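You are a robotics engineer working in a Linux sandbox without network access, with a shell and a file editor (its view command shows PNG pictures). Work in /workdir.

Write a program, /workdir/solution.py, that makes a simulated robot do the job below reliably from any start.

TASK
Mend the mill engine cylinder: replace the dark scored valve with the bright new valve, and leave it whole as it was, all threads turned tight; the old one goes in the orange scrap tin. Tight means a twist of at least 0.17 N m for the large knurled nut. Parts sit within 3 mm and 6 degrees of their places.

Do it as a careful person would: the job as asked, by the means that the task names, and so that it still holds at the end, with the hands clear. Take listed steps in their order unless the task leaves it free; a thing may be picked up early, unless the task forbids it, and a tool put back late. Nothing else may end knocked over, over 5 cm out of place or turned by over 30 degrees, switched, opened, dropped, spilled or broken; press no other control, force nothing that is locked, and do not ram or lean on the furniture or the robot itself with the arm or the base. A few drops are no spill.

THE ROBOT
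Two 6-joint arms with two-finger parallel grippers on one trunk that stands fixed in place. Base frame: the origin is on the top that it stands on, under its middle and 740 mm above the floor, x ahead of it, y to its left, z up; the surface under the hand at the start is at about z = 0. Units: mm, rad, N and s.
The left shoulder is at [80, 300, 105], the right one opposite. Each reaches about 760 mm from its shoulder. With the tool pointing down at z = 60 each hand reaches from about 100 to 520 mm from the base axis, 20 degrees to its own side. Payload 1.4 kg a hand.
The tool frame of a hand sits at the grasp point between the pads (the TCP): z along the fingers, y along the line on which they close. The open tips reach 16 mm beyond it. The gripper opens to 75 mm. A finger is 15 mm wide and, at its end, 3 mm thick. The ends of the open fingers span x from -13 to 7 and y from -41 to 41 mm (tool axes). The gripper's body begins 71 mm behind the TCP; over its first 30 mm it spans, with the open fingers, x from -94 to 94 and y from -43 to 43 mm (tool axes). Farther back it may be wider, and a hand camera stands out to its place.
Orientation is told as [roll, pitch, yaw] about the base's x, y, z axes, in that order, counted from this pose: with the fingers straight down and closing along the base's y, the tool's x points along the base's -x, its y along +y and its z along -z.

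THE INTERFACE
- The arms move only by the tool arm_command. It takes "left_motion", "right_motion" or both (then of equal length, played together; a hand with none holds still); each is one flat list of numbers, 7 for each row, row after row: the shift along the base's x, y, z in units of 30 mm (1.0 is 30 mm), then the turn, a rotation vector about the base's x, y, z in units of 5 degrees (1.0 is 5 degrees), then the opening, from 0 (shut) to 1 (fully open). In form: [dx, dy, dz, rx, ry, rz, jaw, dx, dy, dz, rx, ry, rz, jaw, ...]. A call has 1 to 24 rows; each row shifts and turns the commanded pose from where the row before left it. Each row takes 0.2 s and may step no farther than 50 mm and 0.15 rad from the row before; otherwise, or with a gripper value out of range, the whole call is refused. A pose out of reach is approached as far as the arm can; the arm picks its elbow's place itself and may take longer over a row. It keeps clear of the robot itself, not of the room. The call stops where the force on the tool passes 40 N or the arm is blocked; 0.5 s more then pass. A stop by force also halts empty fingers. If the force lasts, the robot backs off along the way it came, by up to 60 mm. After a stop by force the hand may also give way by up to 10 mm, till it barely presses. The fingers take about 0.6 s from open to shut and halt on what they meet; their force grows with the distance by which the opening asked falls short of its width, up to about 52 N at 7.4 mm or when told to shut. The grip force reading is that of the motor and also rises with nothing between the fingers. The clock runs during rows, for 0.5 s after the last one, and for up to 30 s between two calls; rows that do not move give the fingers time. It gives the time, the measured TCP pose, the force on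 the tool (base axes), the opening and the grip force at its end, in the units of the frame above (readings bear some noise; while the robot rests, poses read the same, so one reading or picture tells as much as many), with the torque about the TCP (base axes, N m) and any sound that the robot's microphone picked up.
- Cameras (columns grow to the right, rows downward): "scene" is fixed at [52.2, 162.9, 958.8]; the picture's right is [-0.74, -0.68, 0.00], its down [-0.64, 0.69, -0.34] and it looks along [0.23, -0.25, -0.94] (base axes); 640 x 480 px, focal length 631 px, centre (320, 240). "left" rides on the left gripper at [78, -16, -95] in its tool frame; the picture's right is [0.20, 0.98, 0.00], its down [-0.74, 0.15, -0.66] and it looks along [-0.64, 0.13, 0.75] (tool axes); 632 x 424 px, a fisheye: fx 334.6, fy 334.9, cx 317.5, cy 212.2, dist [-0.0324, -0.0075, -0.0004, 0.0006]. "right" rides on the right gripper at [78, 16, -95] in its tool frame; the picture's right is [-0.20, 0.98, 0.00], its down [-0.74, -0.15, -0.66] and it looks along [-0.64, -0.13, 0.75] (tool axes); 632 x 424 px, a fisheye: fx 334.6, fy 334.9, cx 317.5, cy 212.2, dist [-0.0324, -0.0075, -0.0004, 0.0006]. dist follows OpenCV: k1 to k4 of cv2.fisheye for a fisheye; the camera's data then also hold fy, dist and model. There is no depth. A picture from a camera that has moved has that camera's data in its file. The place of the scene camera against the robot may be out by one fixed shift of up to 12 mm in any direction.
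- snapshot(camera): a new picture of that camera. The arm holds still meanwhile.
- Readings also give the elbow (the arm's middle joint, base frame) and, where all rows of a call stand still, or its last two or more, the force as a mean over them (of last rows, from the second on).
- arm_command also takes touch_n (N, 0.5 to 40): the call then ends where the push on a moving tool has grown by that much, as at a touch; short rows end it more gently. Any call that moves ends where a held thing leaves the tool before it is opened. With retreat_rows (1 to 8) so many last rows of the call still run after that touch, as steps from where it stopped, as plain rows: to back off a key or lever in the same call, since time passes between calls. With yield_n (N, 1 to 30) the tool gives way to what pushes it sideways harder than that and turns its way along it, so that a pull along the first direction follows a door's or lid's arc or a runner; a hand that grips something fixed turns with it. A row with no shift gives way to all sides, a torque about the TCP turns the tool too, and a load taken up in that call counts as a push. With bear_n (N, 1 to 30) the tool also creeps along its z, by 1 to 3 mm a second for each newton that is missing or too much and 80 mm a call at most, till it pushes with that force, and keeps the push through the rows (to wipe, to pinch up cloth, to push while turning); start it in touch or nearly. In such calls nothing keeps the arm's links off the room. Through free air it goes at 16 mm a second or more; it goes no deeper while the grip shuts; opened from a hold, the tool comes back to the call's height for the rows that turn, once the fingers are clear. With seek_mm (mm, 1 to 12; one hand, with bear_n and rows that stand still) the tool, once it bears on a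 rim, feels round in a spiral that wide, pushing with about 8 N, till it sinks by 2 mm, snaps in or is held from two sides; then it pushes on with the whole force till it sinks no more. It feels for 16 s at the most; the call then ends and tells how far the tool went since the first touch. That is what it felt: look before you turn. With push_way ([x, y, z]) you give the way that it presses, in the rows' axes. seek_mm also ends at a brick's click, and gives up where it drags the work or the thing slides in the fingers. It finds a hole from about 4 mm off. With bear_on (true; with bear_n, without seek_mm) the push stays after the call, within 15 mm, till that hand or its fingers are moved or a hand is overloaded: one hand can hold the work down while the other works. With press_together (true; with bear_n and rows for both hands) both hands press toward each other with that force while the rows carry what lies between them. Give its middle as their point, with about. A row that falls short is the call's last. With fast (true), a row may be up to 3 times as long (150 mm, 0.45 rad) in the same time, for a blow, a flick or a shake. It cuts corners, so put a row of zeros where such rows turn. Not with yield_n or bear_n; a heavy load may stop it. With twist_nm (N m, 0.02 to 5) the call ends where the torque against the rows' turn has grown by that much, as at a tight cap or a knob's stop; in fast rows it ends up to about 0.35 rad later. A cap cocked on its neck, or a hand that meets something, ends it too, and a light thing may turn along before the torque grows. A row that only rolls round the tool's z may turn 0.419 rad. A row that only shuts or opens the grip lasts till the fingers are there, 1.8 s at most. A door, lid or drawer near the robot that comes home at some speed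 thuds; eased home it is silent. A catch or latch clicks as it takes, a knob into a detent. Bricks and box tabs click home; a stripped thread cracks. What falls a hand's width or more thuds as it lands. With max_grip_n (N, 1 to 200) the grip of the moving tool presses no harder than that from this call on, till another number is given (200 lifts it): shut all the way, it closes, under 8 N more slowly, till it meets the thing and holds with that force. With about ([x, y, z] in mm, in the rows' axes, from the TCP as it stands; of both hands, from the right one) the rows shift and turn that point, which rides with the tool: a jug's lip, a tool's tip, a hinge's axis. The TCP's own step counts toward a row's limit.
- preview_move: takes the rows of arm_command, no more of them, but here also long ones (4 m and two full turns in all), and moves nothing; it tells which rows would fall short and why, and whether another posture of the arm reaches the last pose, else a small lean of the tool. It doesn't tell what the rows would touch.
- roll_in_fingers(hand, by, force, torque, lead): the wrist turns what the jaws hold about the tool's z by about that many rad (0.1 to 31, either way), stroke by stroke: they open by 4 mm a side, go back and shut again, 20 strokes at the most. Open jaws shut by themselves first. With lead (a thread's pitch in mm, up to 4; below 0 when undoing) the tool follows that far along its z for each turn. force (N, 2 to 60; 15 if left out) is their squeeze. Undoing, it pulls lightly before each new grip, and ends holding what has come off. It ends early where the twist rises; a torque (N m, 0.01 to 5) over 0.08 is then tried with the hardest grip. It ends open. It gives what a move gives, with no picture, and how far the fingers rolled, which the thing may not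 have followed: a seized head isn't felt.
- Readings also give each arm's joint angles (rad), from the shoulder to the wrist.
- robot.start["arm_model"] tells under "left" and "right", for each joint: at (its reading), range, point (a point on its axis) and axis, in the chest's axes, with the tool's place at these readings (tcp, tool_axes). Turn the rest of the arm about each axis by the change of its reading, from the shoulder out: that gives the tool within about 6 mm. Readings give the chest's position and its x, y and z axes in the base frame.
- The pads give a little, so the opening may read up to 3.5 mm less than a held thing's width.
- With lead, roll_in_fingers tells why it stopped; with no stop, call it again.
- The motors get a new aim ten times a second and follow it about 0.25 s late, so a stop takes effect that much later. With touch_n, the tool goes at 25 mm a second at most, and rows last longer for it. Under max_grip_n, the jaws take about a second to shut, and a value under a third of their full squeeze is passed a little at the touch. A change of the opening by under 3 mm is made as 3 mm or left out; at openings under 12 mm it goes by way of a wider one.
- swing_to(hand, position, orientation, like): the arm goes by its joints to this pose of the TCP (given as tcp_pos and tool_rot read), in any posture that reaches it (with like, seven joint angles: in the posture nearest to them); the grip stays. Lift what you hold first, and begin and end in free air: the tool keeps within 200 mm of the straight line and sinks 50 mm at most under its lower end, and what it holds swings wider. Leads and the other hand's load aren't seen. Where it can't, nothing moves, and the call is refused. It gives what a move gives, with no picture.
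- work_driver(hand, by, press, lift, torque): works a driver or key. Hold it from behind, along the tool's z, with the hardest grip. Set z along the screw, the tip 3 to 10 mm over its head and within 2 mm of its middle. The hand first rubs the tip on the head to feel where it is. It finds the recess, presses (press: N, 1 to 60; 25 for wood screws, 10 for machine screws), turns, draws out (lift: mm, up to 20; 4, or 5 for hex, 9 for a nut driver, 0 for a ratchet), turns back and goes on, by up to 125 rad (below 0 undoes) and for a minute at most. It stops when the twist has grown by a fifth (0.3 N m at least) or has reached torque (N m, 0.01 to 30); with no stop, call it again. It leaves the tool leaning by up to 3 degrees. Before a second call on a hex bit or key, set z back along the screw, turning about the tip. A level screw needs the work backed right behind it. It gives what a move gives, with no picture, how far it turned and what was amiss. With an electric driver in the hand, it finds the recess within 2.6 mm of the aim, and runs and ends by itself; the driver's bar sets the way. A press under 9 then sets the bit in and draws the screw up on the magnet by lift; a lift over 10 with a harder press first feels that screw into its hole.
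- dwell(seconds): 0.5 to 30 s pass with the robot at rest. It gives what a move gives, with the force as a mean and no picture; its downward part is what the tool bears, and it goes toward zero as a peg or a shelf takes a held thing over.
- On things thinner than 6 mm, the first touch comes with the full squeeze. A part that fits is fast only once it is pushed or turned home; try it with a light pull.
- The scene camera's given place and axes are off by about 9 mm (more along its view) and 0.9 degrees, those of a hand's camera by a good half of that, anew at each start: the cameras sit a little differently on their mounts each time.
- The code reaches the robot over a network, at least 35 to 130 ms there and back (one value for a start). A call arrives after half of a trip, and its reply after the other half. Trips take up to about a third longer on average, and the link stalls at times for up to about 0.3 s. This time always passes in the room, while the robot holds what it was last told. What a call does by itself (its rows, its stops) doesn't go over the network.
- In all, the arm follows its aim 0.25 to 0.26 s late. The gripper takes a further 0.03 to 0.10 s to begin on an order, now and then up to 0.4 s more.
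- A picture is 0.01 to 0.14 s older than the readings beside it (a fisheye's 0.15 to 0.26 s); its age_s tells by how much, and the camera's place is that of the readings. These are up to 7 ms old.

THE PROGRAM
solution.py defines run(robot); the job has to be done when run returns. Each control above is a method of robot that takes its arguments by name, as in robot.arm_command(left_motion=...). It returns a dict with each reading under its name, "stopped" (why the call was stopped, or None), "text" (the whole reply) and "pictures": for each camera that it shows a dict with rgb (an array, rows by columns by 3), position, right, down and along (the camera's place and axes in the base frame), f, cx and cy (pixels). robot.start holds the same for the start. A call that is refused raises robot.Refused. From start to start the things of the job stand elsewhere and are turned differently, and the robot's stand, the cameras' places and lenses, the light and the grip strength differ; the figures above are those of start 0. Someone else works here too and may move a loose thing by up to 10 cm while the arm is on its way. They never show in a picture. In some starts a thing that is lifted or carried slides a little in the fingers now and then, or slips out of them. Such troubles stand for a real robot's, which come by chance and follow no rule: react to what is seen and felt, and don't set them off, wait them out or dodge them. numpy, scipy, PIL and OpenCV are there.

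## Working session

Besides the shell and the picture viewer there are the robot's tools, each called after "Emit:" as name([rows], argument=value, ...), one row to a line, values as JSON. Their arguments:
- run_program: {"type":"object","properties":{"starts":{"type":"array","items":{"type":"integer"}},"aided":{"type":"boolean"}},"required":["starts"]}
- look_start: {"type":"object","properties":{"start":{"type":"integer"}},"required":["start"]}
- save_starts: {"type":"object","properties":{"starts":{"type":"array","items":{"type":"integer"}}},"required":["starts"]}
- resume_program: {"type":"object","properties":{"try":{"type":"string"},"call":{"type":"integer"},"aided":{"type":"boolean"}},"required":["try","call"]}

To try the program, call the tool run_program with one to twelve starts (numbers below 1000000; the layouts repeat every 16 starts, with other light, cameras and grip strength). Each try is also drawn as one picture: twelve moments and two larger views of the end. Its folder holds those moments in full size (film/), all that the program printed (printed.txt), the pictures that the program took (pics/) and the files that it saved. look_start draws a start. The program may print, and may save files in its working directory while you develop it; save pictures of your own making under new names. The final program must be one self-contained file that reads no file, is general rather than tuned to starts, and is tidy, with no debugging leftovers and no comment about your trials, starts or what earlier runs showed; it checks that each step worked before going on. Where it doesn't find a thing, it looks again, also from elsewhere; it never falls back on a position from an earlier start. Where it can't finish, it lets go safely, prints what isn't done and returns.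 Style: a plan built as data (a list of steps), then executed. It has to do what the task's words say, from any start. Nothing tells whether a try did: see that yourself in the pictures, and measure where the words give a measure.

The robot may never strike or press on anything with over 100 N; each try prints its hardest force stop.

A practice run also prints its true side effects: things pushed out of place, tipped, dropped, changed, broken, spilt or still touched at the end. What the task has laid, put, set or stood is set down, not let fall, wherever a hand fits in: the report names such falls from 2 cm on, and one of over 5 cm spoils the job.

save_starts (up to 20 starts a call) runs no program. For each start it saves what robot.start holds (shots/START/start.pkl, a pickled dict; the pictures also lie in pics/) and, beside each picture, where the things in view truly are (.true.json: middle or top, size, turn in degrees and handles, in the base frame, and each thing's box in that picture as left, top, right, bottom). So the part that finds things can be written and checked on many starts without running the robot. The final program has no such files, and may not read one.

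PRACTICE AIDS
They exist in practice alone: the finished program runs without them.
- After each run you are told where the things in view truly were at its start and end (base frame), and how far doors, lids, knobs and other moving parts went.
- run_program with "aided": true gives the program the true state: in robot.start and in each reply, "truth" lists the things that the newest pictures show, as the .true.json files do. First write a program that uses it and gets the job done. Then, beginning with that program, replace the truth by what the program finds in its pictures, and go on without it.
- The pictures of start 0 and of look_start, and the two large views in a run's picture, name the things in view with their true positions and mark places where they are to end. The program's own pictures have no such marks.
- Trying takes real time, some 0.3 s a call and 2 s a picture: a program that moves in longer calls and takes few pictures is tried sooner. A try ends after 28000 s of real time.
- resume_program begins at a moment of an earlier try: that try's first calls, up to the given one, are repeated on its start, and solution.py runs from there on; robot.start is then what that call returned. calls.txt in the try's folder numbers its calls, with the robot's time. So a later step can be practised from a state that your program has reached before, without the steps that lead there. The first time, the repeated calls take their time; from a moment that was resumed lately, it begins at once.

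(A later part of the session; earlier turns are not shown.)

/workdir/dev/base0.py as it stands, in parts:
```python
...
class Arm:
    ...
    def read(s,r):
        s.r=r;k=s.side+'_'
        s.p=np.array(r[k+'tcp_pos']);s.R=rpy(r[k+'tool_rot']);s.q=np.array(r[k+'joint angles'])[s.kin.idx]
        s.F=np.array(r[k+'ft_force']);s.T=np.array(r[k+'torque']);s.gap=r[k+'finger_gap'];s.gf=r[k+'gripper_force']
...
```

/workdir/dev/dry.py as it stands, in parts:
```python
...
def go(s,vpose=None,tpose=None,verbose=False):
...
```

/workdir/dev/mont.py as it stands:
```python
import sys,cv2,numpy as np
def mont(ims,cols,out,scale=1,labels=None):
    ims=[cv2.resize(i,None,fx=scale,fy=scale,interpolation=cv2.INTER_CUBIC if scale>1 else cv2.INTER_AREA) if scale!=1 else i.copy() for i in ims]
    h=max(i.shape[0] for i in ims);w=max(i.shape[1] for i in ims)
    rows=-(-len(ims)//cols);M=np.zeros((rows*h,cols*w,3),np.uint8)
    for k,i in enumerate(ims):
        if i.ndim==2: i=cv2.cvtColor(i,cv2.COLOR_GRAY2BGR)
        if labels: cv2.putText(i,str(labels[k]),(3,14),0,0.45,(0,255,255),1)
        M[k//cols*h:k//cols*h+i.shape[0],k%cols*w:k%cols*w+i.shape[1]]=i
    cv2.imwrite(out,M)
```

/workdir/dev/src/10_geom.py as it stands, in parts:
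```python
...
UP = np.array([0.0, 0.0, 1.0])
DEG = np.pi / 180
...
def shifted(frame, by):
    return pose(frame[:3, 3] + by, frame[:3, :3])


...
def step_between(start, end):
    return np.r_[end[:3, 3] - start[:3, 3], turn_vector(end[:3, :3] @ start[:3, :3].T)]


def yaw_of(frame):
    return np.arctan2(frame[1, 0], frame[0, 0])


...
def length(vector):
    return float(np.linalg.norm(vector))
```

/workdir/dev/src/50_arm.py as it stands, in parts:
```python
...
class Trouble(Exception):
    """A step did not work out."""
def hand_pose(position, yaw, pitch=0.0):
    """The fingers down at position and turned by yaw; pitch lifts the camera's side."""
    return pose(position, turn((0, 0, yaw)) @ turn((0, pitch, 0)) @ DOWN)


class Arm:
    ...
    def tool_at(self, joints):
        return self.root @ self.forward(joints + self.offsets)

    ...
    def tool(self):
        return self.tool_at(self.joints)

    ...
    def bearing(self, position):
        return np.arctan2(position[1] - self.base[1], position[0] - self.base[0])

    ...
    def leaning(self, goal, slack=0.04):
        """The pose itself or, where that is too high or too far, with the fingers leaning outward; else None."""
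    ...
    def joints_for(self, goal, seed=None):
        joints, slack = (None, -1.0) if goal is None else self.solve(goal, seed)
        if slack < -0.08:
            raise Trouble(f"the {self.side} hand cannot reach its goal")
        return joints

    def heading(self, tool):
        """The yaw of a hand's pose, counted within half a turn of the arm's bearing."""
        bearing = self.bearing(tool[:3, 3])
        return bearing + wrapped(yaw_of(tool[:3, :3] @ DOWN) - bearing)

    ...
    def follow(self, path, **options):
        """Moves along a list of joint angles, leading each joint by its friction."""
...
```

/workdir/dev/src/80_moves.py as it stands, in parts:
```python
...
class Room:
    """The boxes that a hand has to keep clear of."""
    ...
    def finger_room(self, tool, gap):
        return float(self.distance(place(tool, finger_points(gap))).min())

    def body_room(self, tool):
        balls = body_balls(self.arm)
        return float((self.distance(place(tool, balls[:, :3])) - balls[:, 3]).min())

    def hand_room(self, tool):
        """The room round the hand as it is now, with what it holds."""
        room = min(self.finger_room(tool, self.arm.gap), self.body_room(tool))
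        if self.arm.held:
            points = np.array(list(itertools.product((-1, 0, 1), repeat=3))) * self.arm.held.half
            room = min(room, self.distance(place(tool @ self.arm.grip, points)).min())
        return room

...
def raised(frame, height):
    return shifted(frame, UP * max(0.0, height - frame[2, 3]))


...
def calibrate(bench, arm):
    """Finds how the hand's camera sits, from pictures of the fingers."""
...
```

```bash
cd /workdir/dev/src; cat 80_moves.py 85_handling.py
```

```text
# ---------------------------------------------------------------- moving clear of things

HOVER = 45.0
CYLINDER_BOXES = (((-48, -28, 24), (48, 28, PORT_FACE)), ((48, -9, 46), (80, 9, 66)),
                  ((-32, -3, PORT_FACE), (-26, 3, STUD_TOP)), ((26, -3, PORT_FACE), (32, 3, STUD_TOP)))


def box_distance(points, frame, low, high):
    local = place(inverse(frame), points)
    beyond = np.maximum(low - local, local - np.array(high))
    return np.linalg.norm(np.maximum(beyond, 0), axis=-1) + np.minimum(beyond.max(axis=-1), 0)


def finger_points(gap):
    rims = np.array([[(6.2, 0, 15.5), (6.2, 3, 15.5), (-6.6, 0, 15.5), (-6.6, 3, 15.5)],
                     [(6.2, 1, -11), (6.2, 7.5, -11), (-30, 1, -11), (-30, 7.5, -11)],
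                     [(6.2, 2, -55), (6.2, 24, -50), (-70, 3, -55), (-70, 24, -55)]])
    points = np.vstack([np.linspace(rims[0], rims[1], 4), np.linspace(rims[1], rims[2], 5)[1:]]).reshape(-1, 3)
    return np.vstack([(points + (0, gap / 2, 0)) * (1, side, 1) for side in (-1, 1)])


def body_balls(arm):
    """Balls (x, y, z, radius) that fill the gripper's body, the wrist and the camera."""
    balls = [(x, y, -78, 17) for x in (-78, -55, -32, -9) for y in (-45, -15, 15, 45)]
    balls += [(-44, 0, -120, 40), (-44, 0, -175, 55), (40, 0, -108, 14), (*(arm.mount[:3, 3] + (6, 0, -6)), 22)]
    return np.array(balls, float)


class Room:
    """The boxes that a hand has to keep clear of."""

    def __init__(self, bench, arm, without=None):
        self.arm, origin = arm, np.eye(4)
        self.boxes = [(origin, (-900, -900, -50), (900, 900, 0)), (origin, *BOARD), (origin, *BASE_PLATE)]
        self.boxes += [(origin, *box) for box in CYLINDER_BOXES]
        self.boxes.append((pose((0, 205, 0), turn((-25 * DEG, 0, 0))), (-360, 0, -20), (300, 150, 300)))
        self.boxes += [(arm.root, (-45, -45, 0), (45, 45, 80)), (arm.root, (-25, -25, 0), (25, 25, 900))]
        self.boxes += [(pose(other.base), (-45, -45, 0), (45, 45, 130)) for other in bench.arms]
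        self.boxes += [(pose(spot), (-20, -20, 0), (20, 20, 25)) for spot in bench.clutter]
        for part in bench.parts.values():
            if part.frame is not None and part is not arm.held and part is not without:
                if part.sure:
                    self.boxes += [(part.frame, *box) for box in part.boxes]
                elif part.frame[2, 3] < 50:
                    reach = np.array([part.radius, part.radius, part.half[2] + 4])
                    self.boxes.append((pose(part.frame[:3, 3]), -reach, reach))

    def distance(self, points):
        return np.min([box_distance(points, *box) for box in self.boxes], axis=0)

    def finger_room(self, tool, gap):
        return float(self.distance(place(tool, finger_points(gap))).min())

    def body_room(self, tool):
        balls = body_balls(self.arm)
        return float((self.distance(place(tool, balls[:, :3])) - balls[:, 3]).min())

    def hand_room(self, tool):
        """The room round the hand as it is now, with what it holds."""
        room = min(self.finger_room(tool, self.arm.gap), self.body_room(tool))
        if self.arm.held:
            points = np.array(list(itertools.product((-1, 0, 1), repeat=3))) * self.arm.held.half
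            room = min(room, self.distance(place(tool @ self.arm.grip, points)).min())
        return room

    def opening(self, tool, width):
        """The widest useful opening with which the hand can come down to a pose and grip there, or None."""
        if self.body_room(tool) < 5 or self.finger_room(tool, width) < 1.5:
            return None
        above = [self.arm.lifted(tool, height) for height in (15, 30, HOVER)]
        if not self.arm.reaches(tool, 0.015) or any(stop is None for stop in above):
            return None
        for gap in (width + 18, width + 9):
            if all(self.finger_room(stop, gap) > 1.5 and self.body_room(stop) > 5 for stop in [tool] + above):
                return gap
        return None


def raised(frame, height):
    return shifted(frame, UP * max(0.0, height - frame[2, 3]))


def travel(bench, arm, goal):
    """Takes the hand to a pose, over whatever is in the way."""
    arm.joints_for(goal)
    room, start, routes = Room(bench, arm), arm.tool, []
    room.boxes += [(other.tool, (-100, -65, -230), (100, 65, 16)) for other in bench.arms if other is not arm]
    ends = room.hand_room(start), room.hand_room(goal)
    for height in (0, 75, 100, 125, 155, 180):
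        lift = [raised(start, z) for z in np.linspace(start[2, 3], height, 3)[1:] if z > start[2, 3] + 3]
        drop = [raised(goal, z) for z in np.linspace(height, goal[2, 3], 3)[:-1] if z > goal[2, 3] + 3]
        stops = [arm.leaning(stop) for stop in lift + drop]
        if any(stop is None for stop in stops):
            continue
        path = [arm.joints]
        for stop in stops + [goal]:
            first, last = path[-1], arm.joints_for(stop)
            count = int(np.abs(last - first).max() / 0.09 + 1)
            path += [first + (last - first) * k / count for k in range(1, count + 1)]
        tools, spare = [arm.tool_at(joints) for joints in path], []
        for tool in tools:
            near_ends = [room_there - 3 + 0.25 * length(step_between(tool, end)[:3])
                         for room_there, end in zip(ends, (start, goal))]
            spare.append(room.hand_room(tool) - min(18.0, *near_ends))
        routes.append((min(spare), path))
        if min(spare) >= 0:
            break
    spare, path = max(routes, key=lambda route: route[0], default=(-99, None))
    if spare < -10:
        raise Trouble(f"the {arm.side} hand has no free way")
    if not arm.follow(path[1:] + path[-1:]):
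        raise Trouble(f"the {arm.side} hand was stopped on its way")


def calibrate(bench, arm):
    """Finds how the hand's camera sits, from pictures of the fingers."""
    for distance, height in ((170, 100), (230, 130), (200, 80)):
        spot = hand_pose(arm.pivots[0] * (1, 1, 0) + (distance, 0, height), 0, 25 * DEG)
        travel(bench, arm, arm.root @ spot)
        shots = []
        for gap in (75, 22, 45):
            arm.set_jaw(gap)
            shots.append((arm.snap(), arm.gap))
        mount, agree = calibrate_mount(shots, arm.mount)
        if agree > 0.55:
            arm.mount, arm.calibrated = mount, True
            return
    raise Trouble(f"the {arm.side} camera does not show the fingers")


def retire(bench, arm):
    """Takes a hand up and out of the way."""
    rest = arm.root @ hand_pose(arm.pivots[0] * (1, 1, 0) + (210, 0, 250), 0, -27 * DEG)
    if length(step_between(arm.tool, rest)[:3]) > 30:
        travel(bench, arm, rest)


def engage(bench, arm):
    """Makes an arm the working one."""
    for other in bench.arms:
        if other is not arm:
            retire(bench, other)
    if not arm.calibrated:
        calibrate(bench, arm)
        if arm is not bench.main:
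            look_round(bench, arm, 70 * unit(arm.base), (0, -0.7, 0.7))


def look_round(bench, arm, above, turns):
    """Pictures of the cylinder from high up, with the hand turned this way and that."""
    views = []
    for yaw in arm.bearing(above) + np.array(turns):
        travel(bench, arm, arm.leaning(hand_pose((*above[:2], 165), yaw)))
        views.append(bench.look(arm))
    return views


# ---------------------------------------------------------------- looking at parts


def note_frame(bench, arm, part, frame):
    """Takes in where a loose part was seen. If it lies flat, its height tells that of the hand."""
    part.frame, part.sure = levelled(frame), True
    error = frame[2, 3] - ground(bench, frame[:3, 3], part) - part.extent(part.frame[2, :3])
    if lies_flat(part.frame) and abs(error) < 7:
        part.frame[2, 3] -= error
        arm.offsets -= np.linalg.solve(arm.forward(arm.joints, True)[1], np.r_[UP * error, 0, 0, 0])


def watch(bench, arm, part, shift=3.0, tilt=1.0):
    """Takes a picture and brings the frame of a part in view up to date. Gives the frame as it was measured."""
    view = bench.look(arm)
    frame, fit = fit_part(bench, [view], part, part.frame, shift, tilt if lies_flat(part.frame) else max(tilt, 3.0))
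    if fit.agree < 0.38 or fit.count < 12 or colour_share(view, part, frame)[1] > 0.45:
        part.sure = part.fitted
        raise Trouble(f"the {part.name} is not where it should be")
    if not part.fitted:
        note_frame(bench, arm, part, frame)
    return frame


def viewpoints(bench, arm, part, position):
    """Poses of the hand from which its camera sees a place well, the nearest first, each with its yaw."""
    room, solid = Room(bench, arm), bench.landmarks()
    back = unit((arm.base - position) * (1, 1, 0)) * max(0.0, length(arm.base[:2] - position[:2]) - 500)
    for height in np.array([42, 62, 90, 120]) + max(20.0, 0.6 * part.radius):
        for turned in (-45, 45, -20, 20, -70, 70, -95, 95):
            yaw = arm.bearing(position) + turned * DEG
            tool = arm.leaning(hand_pose(position + back + UP * height, yaw))
            if tool is not None and room.hand_room(tool) > 15:
                if not solid.hides((tool @ arm.mount)[:3, 3], position[None] + UP * 5, 1).any():
                    yield tool, yaw


def inspect(bench, part, position):
    """Looks for a part near a place from two sides. Gives the arm that found it there, or None."""
    arm = bench.main
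    if length(arm.base[:2] - position[:2]) > 490 + part.radius:
        arm = min(bench.arms, key=lambda arm: length(arm.base[:2] - position[:2]))
    engage(bench, arm)
    if not arm.held and arm.gap < 65:
        arm.set_jaw(75)
    views, positions, yaws = [], [], []
    for _ in range(4):
        choices = (choice for choice in viewpoints(bench, arm, part, position)
                   if all(abs(choice[1] - yaw) > 60 * DEG for yaw in yaws))
        tool, yaw = next(choices, (None, None))
        if tool is None:
            break
        travel(bench, arm, tool)
        view = bench.look(arm)
        near = [(score - length(spot - position) / 300, spot) for score, spot in spots(bench, view, part)
                if score > 0.3 and length(spot - position) < 130]
        if not near:
            return None
        spot = max(near, key=lambda choice: choice[0])[1]
        if length(spot - position) > 15 + 0.3 * part.radius:
            views, positions, yaws = [], [], []
        else:
            views, positions, yaws = views + [view], positions + [spot], yaws + [yaw]
        position = spot
        if len(views) == 2:
            break
    if not views:
        return None
    frame, agree = work_out_pose(bench, views, part, positions)
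    if agree < 0.47 or max(colour_share(view, part, frame)[0] for view in views) < 0.2:
        return None
    note_frame(bench, arm, part, nearest_copy(part, frame, frame if part.frame is None else part.frame))
    part.fitted = sits_in_place(part, frame)
    return arm


def leads(bench, part):
    """Places worth a close look: where the part was last, then whatever wider pictures show."""
    def best(views, least):
        found = [spot for view in views for spot in spots(bench, view, part) if spot[0] > least]
        return [position for _, position in sorted(found, key=lambda spot: -spot[0] + length(spot[1] - last) / 900)[:3]]

    last = np.zeros(3) if part.frame is None else part.frame[:3, 3]
    if part.frame is not None:
        yield np.r_[last[:2], ground(bench, last, part) + part.half[2]]
    for arm in bench.arms:
        retire(bench, arm)
    yield from best([bench.overview()], 0.4)
    for arm in sorted(bench.arms, key=lambda arm: arm is not bench.main):
        engage(bench, arm)
        yield from best(look_round(bench, arm, 0.45 * arm.base, (-1.6, -0.8, 0, 0.8, 1.6))
                        + look_round(bench, arm, np.zeros(3), (1.5, 0, -1.5)), 0.4)


def locate(bench, part):
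    """Finds out where a part is and how it lies."""
    part.sure = part.fitted = False
    for position in leads(bench, part):
        if inspect(bench, part, position):
            return
    raise Trouble(f"the {part.name} is nowhere to be seen")


def line_up(bench, arm, goal_of, within, part=None):
    """Looks and corrects till the hand is at the pose that goal_of gives."""
    for _ in range(5):
        if part is None or part.fitted:
            bench.look(arm)
        else:
            watch(bench, arm, part)
        goal = goal_of()
        if goal is None:
            raise Trouble(f"the {arm.side} hand cannot reach its goal")
        miss = step_between(arm.tool, goal)
        if length(miss[:3]) < within and length(miss[3:]) < 1.5 * within * DEG:
            break
        if length(miss[:3]) > 4:
            arm.slide(goal, 6)
        arm.settle(goal, 0.7 * within, 4)
        if length(miss[:3]) < 2.5 * within:
            break


# ---------------------------------------------------------------- taking and setting down


def close_on(arm, part, width, force=200):
    arm.set_jaw(0, max_grip_n=force)
    if not -4 < arm.gap - width < 2.5:
        part.sure = part.fitted
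        raise Trouble(f"the fingers did not close on the {part.name}")


def let_go(arm, spare=14):
    part, arm.held = arm.held, None
    if part:
        part.frame = arm.tool @ arm.grip
    arm.set_jaw(arm.gap + spare, relax=True)


def rise(arm, height, pace=10.0):
    arm.slide(arm.lifted(arm.tool, height), pace)


def grips(part):
    """The ways to take a part as it lies, as its frames in the tool's; those with the hand most upright come first."""
    found = []
    sides = [hand_pose((0, 0, 0), yaw) for yaw in np.arange(0, 360, 90 if part.turns == 2 else 30) * DEG]
    for side in sides + [pose(axes=turn((way * np.pi / 2, 0, 0))) for way in (-1, 1)]:
        for pitch in np.arange(0, 360, 5) * DEG:
            axes = side[:3, :3] @ turn((0, pitch, 0))
            upright = -part.frame[2, :3] @ axes[:, 2]
            if upright > np.cos(41 * DEG) and part.extent(axes[:, 1]) < 30:
                found += [(extra - 40 * upright, pose((0, 0, part.grip_depth + extra), axes.T)) for extra in (0, 2)]
    return [grip for _, grip in sorted(found, key=lambda choice: choice[0])]


def width_of(part, grip):
    return 2 * part.extent(grip[1, :3])


def grasp(bench, arm, part, grip):
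    """Takes a part with this grip and lifts it clear."""
    def goal(height=0.0):
        return arm.lifted(part.frame @ inverse(grip), height)

    engage(bench, arm)
    arm.set_jaw(Room(bench, arm, part).opening(part.frame @ inverse(grip), width_of(part, grip)) or 75)
    travel(bench, arm, goal(HOVER))
    if part.fitted:
        bench.look(arm)
    else:
        watch(bench, arm, part, 4.0)
    arm.slide(goal(1.5 * part.half[2] + 6), 8)
    line_up(bench, arm, lambda: goal(1.5 * part.half[2] + 6), 2.0, part)
    arm.slide(goal(), 5)
    line_up(bench, arm, goal, 1.0, part)
    close_on(arm, part, width_of(part, grip))
    arm.held, arm.grip = part, inverse(arm.tool) @ part.frame
    arm.grip[1, 3] = 0
    if part.fitted:
        part.fitted = False
        draw_off(arm, part)
    else:
        rise(arm, HOVER)
    bench.look(arm)


def draw_off(arm, part):
    """Lifts the held part straight off its guide."""
    start, lift = arm.tool, part.mouth + 4 - (arm.tool @ arm.grip)[2, 3]
    for height in np.linspace(0, lift, int(np.ceil(lift / 12)) + 1)[1:]:
        arm.slide(arm.lifted(start, height), 4)
        arm.settle(arm.lifted(start, height), 1.2, 2)
    arm.slide(arm.lifted(start, lift + 12), 6)


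def touch_down(arm, goal, most):
    """Lowers the hand towards goal and on, by most at the most, till something bears it. Gives its height over goal."""
    while arm.tool[2, 3] > goal[2, 3] - most:
        before = arm.tool[2, 3]
        arm.slide(shifted(goal, UP * (before - 4.5 - goal[2, 3])), 1.5)
        if before - arm.tool[2, 3] < 1.6:
            break
    return arm.tool[2, 3] - goal[2, 3]


def resting_tool(arm, part, grip, spot, axes):
    """The pose of a hand with these axes at which the part in its grip just rests on spot."""
    middle = spot + UP * part.extent((axes @ grip[:3, :3])[2])
    return pose(middle - axes @ grip[:3, 3], axes)


def put_down(bench, arm, spot_of, axes, holder=None):
    """Sets the held part down on the point that spot_of gives, which may lie in a holder."""
    part = arm.held

    def goal(height=0.0):
        return arm.lifted(resting_tool(arm, part, arm.grip, spot_of(), axes), height)

    travel(bench, arm, goal(HOVER))
    if holder:
        watch(bench, arm, holder, 5.0)
    else:
        bench.look(arm)
    arm.slide(goal(4), 6)
    if touch_down(arm, goal(), 10) > 7:
        bench.clutter.append(spot_of())
        raise Trouble(f"something lies where the {part.name} was to go")
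    let_go(arm)
    part.frame = levelled(part.frame, 50 * DEG)
    part.frame[2, 3] = spot_of()[2] + part.extent(part.frame[2, :3])
    arm.slide(arm.lifted(arm.tool, HOVER), 8)


def free_spots(bench, arms, part):
    """Points of the board and the mat with room for a part, handy for these arms, the best first."""
    points = np.array(list(itertools.product(np.arange(-250, 260, 10.0), np.arange(-190, 170, 10.0), [0])))
    points[:, 2] = ground(bench, points, part)
    room = Room(bench, arms[0], part)
    room.boxes = room.boxes[2:]
    score = np.minimum(room.distance(points + UP * 10) - part.radius, 28) - 0.04 * np.linalg.norm(points, axis=1)
    from_edge = np.abs(np.maximum(np.abs(points[:, 0]) - 270, np.abs(points[:, 1] - 55) - 125))
    score += 12 * (points[:, 2] == BOARD_TOP) - 99 * (from_edge < part.radius + 8) - 99 * (points[:, 2] > BOARD_TOP)
    for arm in arms:
        away = np.linalg.norm(points[:, :2] - arm.base[:2], axis=1)
        score -= 0.12 * np.maximum(away - 320, 0) + 0.3 * np.maximum(210 - away, 0) + 99 * (away > 455)
    return points[np.argsort(-score)[:12]]


def set_aside(bench, arm):
    """Sets the held part down on a free spot, as it is held."""
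    part, room = arm.held, Room(bench, arm)
    for spot in free_spots(bench, [arm], part):
        for turned in (0, 30, -30, 60, -60):
            axes = hand_pose(spot, arm.bearing((0, 0)) + turned * DEG)[:3, :3]
            axes = levelled(pose(axes=axes) @ arm.grip, 50 * DEG)[:3, :3] @ arm.grip[:3, :3].T
            if room.opening(shifted(resting_tool(arm, part, arm.grip, spot, axes), UP * 4), arm.gap):
                return put_down(bench, arm, lambda: spot, axes)
    raise Trouble(f"there is no free spot for the {part.name}")


def turns_to_go(part, up):
    """How many quarter turns a part needs to stand upright, once it has settled with up (in its own frame) on top."""
    if abs(up[2]) < np.abs(up[:2]).max():
        return 1
    return 2 if up[2] < 0 and part.ups[:, 2].min() < 0 else 0


def relay(bench, part, receiver):
    """Moves a part to a free spot within the receiver's reach, tipping it as far towards upright as can be."""
    for arm in sorted(bench.arms, key=lambda arm: arm is not receiver):
        room, plans = Room(bench, arm, part), []
        spot = free_spots(bench, [arm, receiver], part)[0]
        hands = [hand_pose(spot, arm.bearing(spot) + turned * DEG, pitch * DEG)[:3, :3]
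                 for turned in (90, -90, 60, -60, 0) for pitch in range(-40, 41, 5)]
        for grip in grips(part):
            tool = part.frame @ inverse(grip)
            if room.opening(tool, width_of(part, grip)):
                spare = min(room.finger_room(shifted(tool, UP * 6), width_of(part, grip) + 9), room.body_room(tool), 8)
                for order, axes in enumerate(hands):
                    up = axes[2] @ grip[:3, :3]
                    off_flat = np.arccos(min(1.0, max(abs(up[2]), np.abs(up[:2]).max()))) / DEG
                    slant = (np.arccos(-tool[2, 2]) + np.arccos(-axes[2, 2])) / DEG
                    if off_flat < 26:
                        plans.append((100 * turns_to_go(part, up) + off_flat + 0.3 * slant - 3 * spare + 0.1 * order
                                      + 2 * grip[2, 3], grip, axes))
        for _, grip, axes in sorted(plans, key=lambda plan: plan[0]):
            if room.opening(shifted(resting_tool(arm, part, grip, spot, axes), UP), width_of(part, grip)):
                grasp(bench, arm, part, grip)
                put_down(bench, arm, lambda: spot, axes)
                part.sure = False
                return
    raise Trouble(f"neither hand can take the {part.name}")


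def fetch(bench, arm, part, suits):
    """Gets a part into a hand with a grip that suits, moving and turning it first if need be."""
    for other in bench.arms:
        if other.held and (other is not arm or other.held is not part or not suits(other.grip)):
            set_aside(bench, other)
    for _ in range(6):
        if arm.held:
            return
        if not part.sure:
            locate(bench, part)
        room = Room(bench, arm, part)
        usable = [grip for grip in grips(part)
                  if suits(grip) and room.opening(part.frame @ inverse(grip), width_of(part, grip))]
        if usable:
            grasp(bench, arm, part, min(usable, key=lambda grip: awkwardness(arm, part, grip)))
        else:
            relay(bench, part, arm)
    if not arm.held:
        raise Trouble(f"the {part.name} cannot be got into the hand")


def awkwardness(arm, part, grip):
    tool = part.frame @ inverse(grip)
    roll = arm.solve(tool)[0][5]
    return np.arccos(np.clip(-grip[2, 2], -1, 1)) / DEG + 3 * grip[2, 3] + 2 * abs(roll)
```

```bash
cd /workdir/dev/src; cat 90_job.py; cat ../dbg.py ../dry.py ../dv.py ../lv.py
```

```text
# ---------------------------------------------------------------- the steps

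THREAD_PITCH, THREAD_LENGTH, HALF_STROKE, NUT_OPENING = 1.0, 6.0, 1.9, 42.0
STROKE_CLIMB = THREAD_PITCH * HALF_STROKE / np.pi
RUN_DOWN_GRIP, TIGHT = 25.0, 0.32
SEARCH = ((0, 0), (0, 0), (1.2, 0), (-1.2, 0), (0, 1.2), (0, -1.2), (2.2, 0), (-2.2, 0), (0, 2.2), (0, -2.2))


def find_cylinder(bench, _):
    """Finds the cylinder, and learns how the nearer arm truly stands to it."""
    for camera in ("scene", "left", "right"):
        frame, score = spot_cylinder(View(bench.robot.snapshot(camera=camera)["pictures"][camera]))
        if score > 0.5:
            break
    else:
        for arm in bench.arms:
            arm.follow([arm.joints + (0.35 * np.sign(arm.axes[0, 2] * -arm.pivots[0, 1]), -0.2, 0, 0, 0, 0)])
        raise Trouble("no camera shows the cylinder")
    bench.assume_cylinder(frame)
    arm = bench.main = min(bench.arms, key=lambda arm: length(arm.base))
    if not arm.calibrated:
        calibrate(bench, arm)
    travel(bench, arm, arm.leaning(hand_pose(50 * unit(arm.base) + UP * 168, arm.bearing((0, 0)))))
    view = arm.snap()
    view.frame = inverse(arm.root) @ view.frame
    frame, score = spot_cylinder(view)
    if score > 0.4:
        bench.assume_cylinder(frame)
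    if min(view.agree for view in [bench.look(arm)] + look_round(bench, arm, np.zeros(3), (1.4, -1.4))) < 0.4:
        raise Trouble("the cylinder is not where it seemed to be")


def survey(bench, _):
    """Notes roughly where the tin and the new valve are, to keep clear of them."""
    views = [bench.overview(), bench.look(bench.main)]
    engage(bench, bench.main)
    views.append(bench.overview())
    for part in (bench.parts["tin"], bench.parts["new valve"]):
        found = [spot for view in views for spot in spots(bench, view, part) if spot[0] > 0.4]
        if found:
            part.frame = pose(max(found, key=lambda spot: spot[0] - length(spot[1]) / 900)[1])


def arc(arm, centre, yaws, heights):
    """The joint path that turns the hand about an upright through centre."""
    count = int(abs(yaws[1] - yaws[0]) / 0.39) + 1
    stops = zip(np.linspace(*yaws, count + 1)[1:], np.linspace(*heights, count + 1)[1:])
    return [arm.joints_for(arm.lifted(hand_pose((*centre[:2], z), yaw), 0)) for yaw, z in stops]


def stroke_ends(arm, nut):
    """The lowest and highest yaw of the hand at a nut."""
    middle = arm.bearing(nut.seat[:3, 3]) + arm.offsets[5] * arm.axes[5, 2]
    return middle - HALF_STROKE, middle + HALF_STROKE


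def straddle(bench, arm, nut, height, yaw):
    """Brings the open fingers round a nut on its stud."""
    goal = hand_pose((*nut.seat[:2, 3], height), yaw)
    arm.set_jaw(NUT_OPENING)
    if length(step_between(arm.tool, goal)[:3]) > 10:
        travel(bench, arm, arm.lifted(goal, 155 - height))
        bench.look(arm)
        arm.slide(goal, 8)
    else:
        arm.follow(arc(arm, goal[:3, 3], (arm.heading(arm.tool), yaw), (height, height)), fast=True)
    line_up(bench, arm, lambda: goal, 1.0)


def rises_when_pulled(arm):
    start, aim = arm.tool[2, 3], arm.aim.copy()
    arm.play([arm.joints_for(arm.lifted(arm.tool_at(aim), 9), aim)])
    if arm.tool[2, 3] - start > 3:
        return True
    arm.play([aim])
    return False


def unscrew(bench, nut):
    """Undoes a nut stroke by stroke, till it follows a light pull."""
    arm, centre = bench.main, nut.seat[:3, 3]
    low, high = stroke_ends(arm, nut)
    for _ in range(20):
        height = nut.frame[2, 3] + nut.grip_depth - 0.5
        straddle(bench, arm, nut, height, low)
        close_on(arm, nut, 2 * nut.radius)
        arm.follow(arc(arm, centre, (low, high), (height, height + STROKE_CLIMB)), fast=True)
        nut.frame = shifted(nut.seat, UP * min(nut.frame[2, 3] + STROKE_CLIMB - centre[2], THREAD_LENGTH))
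        if nut.frame[2, 3] > centre[2] + THREAD_LENGTH - 1 and rises_when_pulled(arm):
            arm.held, arm.grip, nut.fitted = nut, pose((0, 0, nut.grip_depth - 1), DOWN), False
            arm.slide(arm.lifted(hand_pose((*centre[:2], 155), high), 0), 5)
            bench.look(arm)
            return
    raise Trouble(f"the {nut.name} does not come off")


def seat_tool(arm, part, grip, height):
    """The handiest pose of the hand at which a part in this grip is over its seat, at a height."""
    frame = pose((*part.seat[:2, 3], height))
    if part.turns > 2:
        return frame @ flat(0, 0, 0, stroke_ends(arm, part)[1] - 0.1 - yaw_of(grip[:3, :3].T @ DOWN)) @ inverse(grip)
    tools = [copy @ inverse(grip) for copy in part.copies(frame)]
    return min(tools, key=lambda tool: abs(arm.heading(tool) - arm.bearing(tool[:3, 3])))


def fits_seat(arm, part, grip):
    """Whether a grip can take a part to its seat."""
    squarely = part.turns > 2 or abs(grip[1, 1]) > 0.99
    upright = grip[2, 2] < -np.cos((6 if part.turns > 2 else 16) * DEG)
    return squarely and upright and all(arm.reaches(seat_tool(arm, part, grip, height), 0.0)
                                        for height in (part.seat[2, 3], part.mouth + 2))


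def take_off(bench, part):
    """Takes a part off the cylinder and sets it aside."""
    arm = bench.main
    if not part.sure:
        locate(bench, part)
    engage(bench, arm)
    if part.fitted and part.turns > 2:
        unscrew(bench, part)
    elif part.frame[2, 3] > PORT_FACE:
        fetch(bench, arm, part, lambda grip: not part.fitted or fits_seat(arm, part, grip))
    if arm.held:
        set_aside(bench, arm)
        watch(bench, arm, part, 4.0)


def in_tin(bench, part):
    tin = bench.parts["tin"]
    inner = place(inverse(tin.frame), part.frame[:3, 3])
    return tin.sure and part.sure and not part.fitted and np.all(np.abs(inner) < (42, 27, 14))


def tin_plan(bench, arm, part, grip):
    """A point of the tin's floor (in the tin's frame) and axes of the hand with which it can set a part there."""
    tin, room = bench.parts["tin"], Room(bench, arm, part)
    for inner in ((0, 0, -7), (18, 0, -7), (-18, 0, -7)):
        spot = place(tin.frame, inner)
        for turned in (0, -30, 30, -60, 60, -90, 90):
            tool = arm.leaning(hand_pose(spot + UP * (part.half[2] + grip[2, 3] + 8), arm.bearing(spot) + turned * DEG))
            if tool is not None and tool[2, 2] < -np.cos(30 * DEG):
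                if room.opening(shifted(resting_tool(arm, part, grip, spot, tool[:3, :3]), UP), width_of(part, grip)):
                    return inner, tool[:3, :3]
    return None


def scrap(bench, part):
    """Takes a part out of the cylinder and lays it in the tin."""
    tin, arm = bench.parts["tin"], bench.main
    if not tin.sure:
        locate(bench, tin)
    if part.fitted:
        fetch(bench, arm, part, lambda grip: fits_seat(arm, part, grip))
    elif not part.sure:
        locate(bench, part)
    if arm.held or not in_tin(bench, part):
        upright = pose((0, 0, part.grip_depth), DOWN)
        arm = next((arm for arm in sorted(bench.arms, key=lambda arm: arm is not bench.main)
                    if tin_plan(bench, arm, part, upright)), None)
        if arm is None:
            raise Trouble("neither hand reaches the tin")
        fetch(bench, arm, part, lambda grip: tin_plan(bench, arm, part, grip) is not None)
        engage(bench, arm)
        inner, axes = tin_plan(bench, arm, part, arm.grip) or tin_plan(bench, arm, part, upright)
        put_down(bench, arm, lambda: place(tin.frame, inner), axes, tin)
        watch(bench, arm, part, 4.0, 3.0)
        if not in_tin(bench, part):
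            raise Trouble(f"the {part.name} is not in the tin")


def insert(bench, part, rest_height):
    """Fetches a part and lowers it into or onto its guide, till it rests at rest_height."""
    arm = bench.main
    fetch(bench, arm, part, lambda grip: fits_seat(arm, part, grip))
    engage(bench, arm)

    def goal(height, aside=(0, 0)):
        return arm.lifted(shifted(seat_tool(arm, part, arm.grip, height), (*aside, 0)), 0)

    def height():
        return (arm.tool @ arm.grip)[2, 3]

    travel(bench, arm, goal(max(part.mouth + 14, STUD_TOP + 18)))
    bench.look(arm)
    if not fits_seat(arm, part, arm.grip):
        raise Trouble(f"the {part.name} has slid in the fingers")
    for aside in SEARCH:
        arm.slide(goal(part.mouth + 2, aside), 4)
        line_up(bench, arm, lambda: goal(part.mouth + 2, aside), 0.5)
        entry = max(part.mouth - 6, rest_height)
        touch_down(arm, goal(entry, aside), 2)
        bench.look(arm)
        if height() < (part.mouth + entry) / 2:
            break
    else:
        raise Trouble(f"the {part.name} does not go in")
    while height() > rest_height + 8:
        before = height()
        arm.slide(goal(max(before - 12, rest_height + 4)), 3)
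        if before - height() < 1.5:
            break
    if touch_down(arm, goal(rest_height), 6) > 4:
        raise Trouble(f"the {part.name} jams on its way down")
    let_go(arm, 17)


def put_back(bench, part):
    """Puts a part in its place on the cylinder."""
    arm = bench.main
    if not part.sure:
        locate(bench, part)
    if not part.fitted:
        insert(bench, part, part.seat[2, 3])
        arm.slide(arm.lifted(arm.tool, 25), 6)
        part.frame = nearest_copy(part, part.seat, part.frame)
        if not sits_in_place(part, watch(bench, arm, part, 1.5, 2.5)):
            raise Trouble(f"the {part.name} does not sit right")
    part.fitted, part.frame = True, part.seat


def pull_tight(bench, arm, nut, height):
    """Turns a nut on slowly with the hardest grip. Tells whether the twist rose and held."""
    low, high = stroke_ends(arm, nut)
    yaw, holding = (low + high) / 2 + 0.7, 0
    straddle(bench, arm, nut, height, yaw)
    close_on(arm, nut, 2 * nut.radius)
    idle = arm.torque[2]
    for step in range(50):
        arm.follow(arc(arm, nut.seat[:3, 3], (yaw, yaw - 0.03), (height, height)))
        yaw -= 0.03
        holding = holding + 1 if min(arm.torque[2], arm.torque[2] - idle) > TIGHT else 0
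        if holding == 3:
            break
    arm.set_jaw(NUT_OPENING, relax=True)
    return holding == 3


def screw_on(bench, nut):
    """Sets a nut on its stud, runs it down and turns it tight."""
    arm, centre = bench.main, nut.seat[:3, 3]
    if not nut.sure:
        locate(bench, nut)
    if not nut.fitted:
        insert(bench, nut, centre[2] + THREAD_LENGTH)
        nut.fitted, nut.frame = True, shifted(nut.seat, UP * THREAD_LENGTH)
    (low, high), height = stroke_ends(arm, nut), centre[2] + nut.grip_depth + 1
    for _ in range(20):
        straddle(bench, arm, nut, height, high)
        close_on(arm, nut, 2 * nut.radius, RUN_DOWN_GRIP)
        press = 2.0 if nut.frame[2, 3] > centre[2] + THREAD_LENGTH - 1.5 else 0.6
        free = arm.follow(arc(arm, centre, (high, low), (height - press + 0.6, height - press)), fast=True, twist_nm=0.14)
        nut.frame = shifted(nut.seat, UP * max(nut.frame[2, 3] - centre[2] - STROKE_CLIMB, 0))
        if (not free or arm.torque[2] > 0.2) and pull_tight(bench, arm, nut, height):
            break
    else:
        raise Trouble(f"the {nut.name} does not come tight")
    nut.frame = nut.seat
    arm.slide(arm.lifted(arm.tool, 22), 6)
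    if watch(bench, arm, nut, 2.0)[2, 3] > centre[2] + 2:
        raise Trouble(f"the {nut.name} is tight before it is down")


def stand_clear(bench, _):
    for arm in bench.arms:
        if arm.held:
            set_aside(bench, arm)
        retire(bench, arm)


# ---------------------------------------------------------------- the plan

PLAN = [
    (find_cylinder, None, "find the cylinder"),
    (survey, None, "look over the bench"),
    (take_off, "rear nut", "take off the rear nut"),
    (take_off, "front nut", "take off the front nut"),
    (take_off, "plate", "take off the plate"),
    (take_off, "chest", "take off the chest"),
    (scrap, "old valve", "lay the old valve in the tin"),
    (put_back, "new valve", "seat the new valve"),
    (put_back, "chest", "put the chest back"),
    (put_back, "plate", "put the plate back"),
    (screw_on, "rear nut", "screw the rear nut on tight"),
    (screw_on, "front nut", "screw the front nut on tight"),
    (stand_clear, None, "take the hands clear"),
]


def back_off(bench):
    """Frees the hands from whatever they were at."""
    for arm in bench.arms:
        if not arm.held and arm.gap < 60:
            let_go(arm, 18)
        if bench.main and Room(bench, arm).hand_room(arm.tool) < 12:
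            rise(arm, 30, 5)


def carry_out(bench, step, part_name, tries=6):
    """Runs a step, again after a mishap. Tells whether it worked."""
    for attempt in range(tries):
        try:
            if attempt:
                back_off(bench)
            step(bench, bench.parts.get(part_name))
            return True
        except (Trouble, bench.robot.Refused) as trouble:
            print(f"{step.__name__}: {trouble}")
    return False


def run(robot):
    bench = Bench(robot)
    for index, (step, part_name, _) in enumerate(PLAN):
        if not carry_out(bench, step, part_name):
            if bench.main:
                carry_out(bench, stand_clear, None, 3)
            print("Not done: " + "; ".join(words for _, _, words in PLAN[index:-1]))
            return
    print("The cylinder is mended.")


import pickle, time
np.set_printoptions(precision=2,suppress=True,linewidth=220)
LOG=[];_out=open('log.txt','w');_t0=time.time()
def say(*a): print(*a,file=_out,flush=True)
def dump(): pickle.dump(LOG,open('log.pkl','wb'))
class Spy:
    def __init__(s,robot,n=0): s.r=robot;s.start=robot.start;s.Refused=robot.Refused;s.n=n;s.truth=robot.start.get('truth');s.t=0
    def __getattr__(s,name):
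        def call(**kw):
            r=getattr(s.r,name)(**kw);s.n+=1;s.t=r.get('time_s',s.t)
            s.truth=r.get('truth')
            if name=='snapshot': s.pic=r['pictures'][kw['camera']]
            extra=[l for l in r['text'].split('\n') if not l.startswith(('left_','right_','chest','time_s','taken')) and 'joints allow' not in l]
            if extra or r['stopped']: say('   #%d'%s.n,name,r['stopped'],extra)
            return r
        return call
_snap=Arm.snap
def snap(self):
    v=_snap(self)
    LOG.append(dict(n=self.robot.n,side=self.side,pic=self.robot.pic,tool=self.tool,mount=self.mount.copy(),gap=self.gap,joints=self.joints.copy(),offsets=self.offsets.copy(),truth=self.robot.truth,root=self.root.copy()))
    return v
Arm.snap=snap
_look=Bench.look
def look(self,arm):
    b=arm.tool;v=_look(self,arm)
    LOG[-1].update(tool=arm.tool,root=arm.root.copy(),held=arm.held and arm.held.name,grip=arm.grip,parts={k:(p.frame,p.fitted) for k,p in self.parts.items()})
    say('   look #%d t=%.0f'%(arm.robot.n,arm.robot.t),arm.side[0],'%.2f'%v.agree,'at',arm.tool[:3,3].round(1),'moved',step_between(b,arm.tool)[:3].round(1),(arm.offsets*1e3).round(0),self.state[12:].round(2),*(['held %.2f'%v.held_agree,arm.grip[:3,3].round(1),(arm.grip[:2,2]/DEG).round(1)] if arm.held else []))
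    return v
Bench.look=look
def tr(robot,*names):
    return [(t['name'].split()[-1],t['centre'],t.get('yaw'),t.get('tilt')) for t in (robot.truth or []) if 'centre' in t and any(n in t['name'] for n in names)]
def show(A,tag):
    T=A.tool;say('#%d t=%.0f'%(A.robot.n,A.robot.t),tag,'p',T[:3,3],'z',T[:2,2]/DEG,'yaw %.1f'%(np.arctan2(-T[0,1],T[1,1])/DEG),'F',A.force,'T',A.torque,'gap',A.gap,A.grip_force)
exec(open("/workdir/dev/dv.py").read())
import traceback
LAY=[int(a) for a in sys.argv[1:]] or range(16)
class Refused(Exception): pass
def go(s,vpose=None,tpose=None,verbose=False):
    global watch,inspect,touch_down,rises_when_pulled,pull_tight,calibrate,put_down,grasp
    st=pickle.load(open(f'/workdir/shots/{s}/start.pkl','rb'))
    class R: start=st
    R.Refused=Refused
    allt=[t for f in glob.glob(f'/workdir/shots/{s}/pics/*.true.json') for t in json.load(open(f))['things'] if 'centre' in t]
    g=lambda n:next((t for t in allt if t['name']==n),None)
    c=g('blue valve chest')['centre'];W=flat(c[0],c[1],0,-np.pi/2);Wi=inverse(W)
    B=Bench(R);B.assume_cylinder(W);B.main=B.arms[0];T=[0];notes=[]
    t=g('bright new valve');V=Wi@flat(*t['centre'],t['yaw']*DEG)
    if s==5: V=V@pose(axes=turn((np.pi/2,0,0)))
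    if s==7: V=V@pose(axes=turn((np.pi,0,0)))
    if s==9:
        up=unit(np.array([.39,-.35,.85]));V=pose(V[:3,3],turn((0,0,133*DEG))@turn(unit(np.cross(up,UP))*np.arccos(up[2])))
    t=g('orange scrap tin');truth={'new valve':V if vpose is None else vpose,'tin':Wi@flat(*t['centre'],t['yaw']*DEG) if tpose is None else tpose}
    for k,f in truth.items(): B.parts[k].frame=pose(f[:3,3])
    def play(self,path,**o):
        for j in path:
            over=np.maximum(self.limits[:,0]-j,j-self.limits[:,1]).max()
            if over>0.02: notes.append('limit%.2f'%over)
            T[0]+=0.2
        T[0]+=0.7;self.aim=self.joints=np.clip(path[-1],*self.limits.T);self.gap=self.jaw*75
        if self.jaw==0: self.gap=self.w
        if o.get('twist_nm'): return B.cur.frame[2,3]>119
        return True
    Arm.play=play;Arm.FRICTION=np.zeros(6)
    class VV: agree=1
    Bench.look=lambda s,a:VV
    def close(arm,part,width,force=200): arm.w=width;B.cur=part;arm.set_jaw(0)
    globals()['close_on']=close
    def watch(b,a,p,*k): p.sure=True;return p.frame
    def inspect(b,p,pos):
        arm=b.main
        if length(arm.base[:2]-pos[:2])>490+p.radius: arm=min(b.arms,key=lambda arm:length(arm.base[:2]-pos[:2]))
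        engage(b,arm);Y=[]
        for _ in range(2):
            tool,yaw=next((c for c in viewpoints(b,arm,p,pos) if all(abs(c[1]-y)>60*DEG for y in Y)),(None,None))
            if tool is None: notes.append('1view');break
            Y.append(yaw);travel(b,arm,tool)
        if p.name in truth: p.frame=truth.pop(p.name)
        p.sure=True;return arm
    def touch_down(a,g,m): a.slide(g);T[0]+=2;return 0
    rises_when_pulled=lambda a:True
    pull_tight=lambda *a:True
    def calibrate(b,a): a.calibrated=True;travel(b,a,a.root@hand_pose(a.pivots[0]*(1,1,0)+(170,0,100),0,25*DEG))
    def pd(b,a,sp,ax,h=None):
        p=a.held;_pd(b,a,sp,ax,h);notes.append('%s>%s%s%s'%(p.name[:3],a.side[0],sp()[:2].round().astype(int).tolist(),'' if ax[2,2]<-.999 else '/%.0f'%(np.arccos(-ax[2,2])/DEG)))
    def gr(b,a,p,g):
        z=(p.frame@inverse(g))[2,2]
        if z>-.999 or g[2,3]>p.grip_depth: notes.append('grasp %s/%.0f+%.0f'%(p.name[:3],np.arccos(-z)/DEG,g[2,3]-p.grip_depth))
        _gr(b,a,p,g)
    put_down=pd;grasp=gr;t0=time.time()
    try:
        engage(B,B.main)
        for step,n,_ in PLAN[2:]: step(B,B.parts.get(n))
        ok='OK'
    except Trouble as e: ok='FAIL %s %s: %s'%(step.__name__,n,e);verbose and traceback.print_exc()
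    print(s,ok,'%.0fs cpu %.0f'%(T[0],time.time()-t0),*notes,flush=True)
_pd=put_down;_gr=grasp
if __name__=='__main__':
    for s in LAY: go(s,verbose=len(LAY)==1)
import glob,pickle,os,sys,json,time
import numpy as np
np.set_printoptions(precision=2,suppress=True,linewidth=220)
for f in sorted(glob.glob('/workdir/dev/src/*.py')): exec(compile(open(f).read(),f,'exec'),globals())
from mont import mont
def draw(view,items,scale=2,crop=None,gamma=0.75):
    im=(255*(view.rgb[:,:,::-1]/255.)**gamma).astype(np.uint8)
    im=cv2.resize(im,None,fx=scale,fy=scale,interpolation=cv2.INTER_CUBIC)
    cols=[(0,0,255),(0,255,0),(255,0,255),(255,255,0),(0,255,255),(255,0,0)]
    for k,px in enumerate(items):
        for a in px:
            x,y=((a+.5)*scale).astype(int);im[max(y-1,0):max(y+1,0),max(x-1,0):max(x+1,0)]=cols[k%6]
    if crop is not None:
        x0,y0,x1,y1=[int(max(0,c)*scale) for c in crop];im=im[y0:y1,x0:x1]
    return im
def epx(view,shape,fc,covers=()): return view.pixels(place(fc,view.edges(shape,fc,covers)[0]))
def truth(s,name):
    return [t for t in json.load(open(f'/workdir/shots/{s}/pics/000_scene.true.json'))['things'] if t['name']==name and 'centre' in t]
from dv import *
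def last(k=-1): return sorted(glob.glob('/workdir/runs/*'))[k]
def load(d): return pickle.load(open((d if '/' in d else '/workdir/runs/'+d)+'/log.pkl','rb'))
def mkview(l):
    v=View(l['pic'])
    if l['side']!='scene': v.frame=l['tool']@l['mount'];v.covers=[(gripper_shape(l['gap']),inverse(l['mount']),1.5)]
    return v
def marks(l):
    v=mkview(l);P=make_parts();sh=cylinder_shape();out=[];cov=[]
    if 'parts' not in l: return []
    for k,(f,fitted) in l['parts'].items():
        if k==l['held']: fc=inverse(l['mount'])@l['grip'];out.append(epx(v,P[k].shape,fc));cov=[(P[k].shape,fc,1.5)]
        elif fitted: sh.join(P[k].shape,f)
        elif f is not None: out.append(epx(v,P[k].shape,inverse(v.frame)@f))
    return [epx(v,sh,inverse(v.frame),cov)]+([np.vstack(out)] if out else [])
if __name__=='__main__':
    L=load(last() if sys.argv[1]=='-' else sys.argv[1]);ns=[int(x) for x in sys.argv[2].split(',')]
    sc=float(sys.argv[3]) if len(sys.argv)>3 else 1
    crop=[int(x) for x in sys.argv[4].split(',')] if len(sys.argv)>4 and sys.argv[4]!='-' else (0,0,640,480)
    S=[min(L,key=lambda l:abs(l['n']-n)) for n in ns]
    ims=[draw(mkview(l),marks(l) if len(sys.argv)<6 else [],sc,crop) for l in S]
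    mont(ims,max(1,min(len(ims),1550//ims[0].shape[1])),'/tmp/a.png',1,[l['n'] for l in S])
```

```bash
cd /workdir/dev && python - <<'EOF'
import re
p='src/80_moves.py'
s=open(p).read()
old=s[s.index('def box_distance'):s.index('def finger_points')]
s=s.replace(old,'')
old=s[s.index('    def distance(self, points):'):s.index('    def finger_room')]
new='''    @functools.cached_property
    def stacked(self):
        frames, lows, highs = map(np.array, zip(*self.boxes))
        return frames[:, :3, :3], frames[:, None, :3, 3], lows[:, None], highs[:, None]

    def distance(self, points):
        axes, origins, lows, highs = self.stacked
        local = (points - origins) @ axes
        beyond = np.maximum(lows - local, local - highs)
        return (np.linalg.norm(np.maximum(beyond, 0), axis=-1) + np.minimum(beyond.max(axis=-1), 0)).min(axis=0)

'''
s=s.replace(old,new)
old=s[s.index('def raised('):s.index('def calibrate(')]
new='''def joint_line(first, last):
    count = int(np.abs(last - first).max() / 0.09 + 1)
    return list(np.linspace(first, last, count + 1)[1:])


def tucked(arm, bearing):
    """A pose of the hand high over everything, near the arm's own foot."""
    return hand_pose(arm.base + (210 * np.cos(bearing), 210 * np.sin(bearing), 250), bearing, -27 * DEG)


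def routes(arm, goal):
    """Ways to a pose, the quickest first, as lists of joint angles: up, perhaps by way of high poses, and down."""
    def column(end, joints):
        stops = (arm.leaning(shifted(end, UP * height)) for height in range(20, 200 - int(end[2, 3]), 20))
        return [joints] + [arm.joints_for(stop) for stop in itertools.takewhile(lambda stop: stop is not None, stops)]

    def duration(route):
        return np.linalg.norm(np.diff(route, axis=0) * (1, 1, 1, 0.5, 0.5, 0.3), axis=1).sum()

    ups, downs = column(arm.tool, arm.joints), column(goal, arm.joints_for(goal))
    upright = [arm.leaning(hand_pose((*end[:2, 3], 165), arm.heading(end))) for end in (arm.tool, goal)]
    upright = [arm.joints_for(stop) for stop in upright if stop is not None]
    high = [np.r_[arm.joints_for(tucked(arm, arm.bearing(end[:3, 3])))[:5], stops[-1][5]]
            for end, stops in ((arm.tool, ups), (goal, downs))]
    byways = ([], upright[:1], upright[1:], upright, high[:1], high[1:], high)
    return sorted((ups[:i + 1] + byway + downs[j::-1] for byway in byways
                   for i in range(len(ups)) for j in range(len(downs))), key=duration)


def travel(bench, arm, goal):
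    """Takes the hand to a pose, clear of whatever is in the way."""
    arm.joints_for(goal)
    room = Room(bench, arm)
    room.boxes += [(other.tool, (-100, -65, -230), (100, 65, 16)) for other in bench.arms if other is not arm]
    ends = [(end, room.hand_room(end)) for end in (arm.tool, goal)]

    def spare_at(tool):
        steps = [(step_between(tool, end), there) for end, there in ends]
        needed = min(there - 2 + 0.25 * length(step[:2]) + 10 * length(step[3:]) for step, there in steps)
        return room.hand_room(tool) - min(18.0, needed)

    @functools.cache
    def spare_on(first, last):
        return min(spare_at(arm.tool_at(joints)) for joints in joint_line(np.array(first), np.array(last)))

    spare, best = -10.0, None
    for route in routes(arm, goal):
        legs = list(itertools.pairwise(map(tuple, route)))
        if spare < 0 and all(spare_on(*leg) > spare + 0.5 for leg in legs):
            spare, best = min(spare_on(*leg) for leg in legs), route
    if best is None:
        raise Trouble(f"the {arm.side} hand has no free way")
    if not arm.follow([joints for leg in itertools.pairwise(best) for joints in joint_line(*leg)] + best[-1:]):
        raise Trouble(f"the {arm.side} hand was stopped on its way")


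'''
s=s.replace(old,new)
s=s.replace('''    rest = arm.root @ hand_pose(arm.pivots[0] * (1, 1, 0) + (210, 0, 250), 0, -27 * DEG)
''','''    rest = tucked(arm, yaw_of(arm.root))
''')
open(p,'w').write(s)
EOF
python --version; grep -n "box_distance\|raised(" src/*.py; time python dry.py 0 7 9 11
```

```text
Python 3.13.15
0 OK 599s cpu 10 rea>l[-120, 0] fro>l[-120, 60] pla>l[-210, 20] che>l[-60, 120] old>l[200, 75]/26 grasp new/20+0 new>l[-150, 110]/20
7 OK 611s cpu 10 rea>l[-120, 0] fro>l[-120, 60] pla>l[-210, 0] che>l[-190, 120] old>l[200, 75]/17 grasp new/40+0 new>l[-80, 100]/35 grasp new/35+0 new>l[-80, 100]/35
9 OK 547s cpu 9 rea>l[-120, 0] fro>l[-120, 60] pla>l[-210, 0] che>l[-190, 120] old>l[153, 67]/9 grasp new/32+0
11 FAIL scrap old valve: the left hand has no free way 241s cpu 4 rea>l[-60, 100] fro>l[-120, 20] pla>l[-150, 120] che>l[20, 120]
real	0m32.712s
user	0m32.524s
sys	0m0.068s
```

```bash
cd /workdir/dev && cat > d1.py <<'EOF'
import sys
sys.argv=['x','11']
src=open('dry.py').read().replace("if __name__=='__main__':","if 0:")
exec(src)
_tv=travel
def travel(b,a,g):
    try: _tv(b,a,g)
    except Trouble:
        r=Room(b,a);print('start',a.tool[:3,3],a.tool[:3,2],r.hand_room(a.tool),'goal',g[:3,3],g[:3,2],r.hand_room(g),r.finger_room(g,a.gap),r.body_room(g),a.gap)
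        o=b.arms[1];print('other',o.tool[:3,3],o.tool[:3,:3]);print(len(routes(a,g)))
        raise
go(11)
EOF
python d1.py
```

```text
start [ -0.  -0. 122.] [ 0.  0. -1.] 9.534789089844521 goal [196.61  73.54  84.61] [ 0.27  0.12 -0.96] 33.81199143183486 38.99464868460181 58.06549422009864 22.0
other [325.  80. 250.] [[-0.   -1.    0.  ]
 [-0.89  0.    0.45]
 [-0.45 -0.   -0.89]]
168
11 FAIL scrap old valve: the left hand has no free way 241s cpu 4 rea>l[-60, 100] fro>l[-120, 20] pla>l[-150, 120] che>l[20, 120]
```

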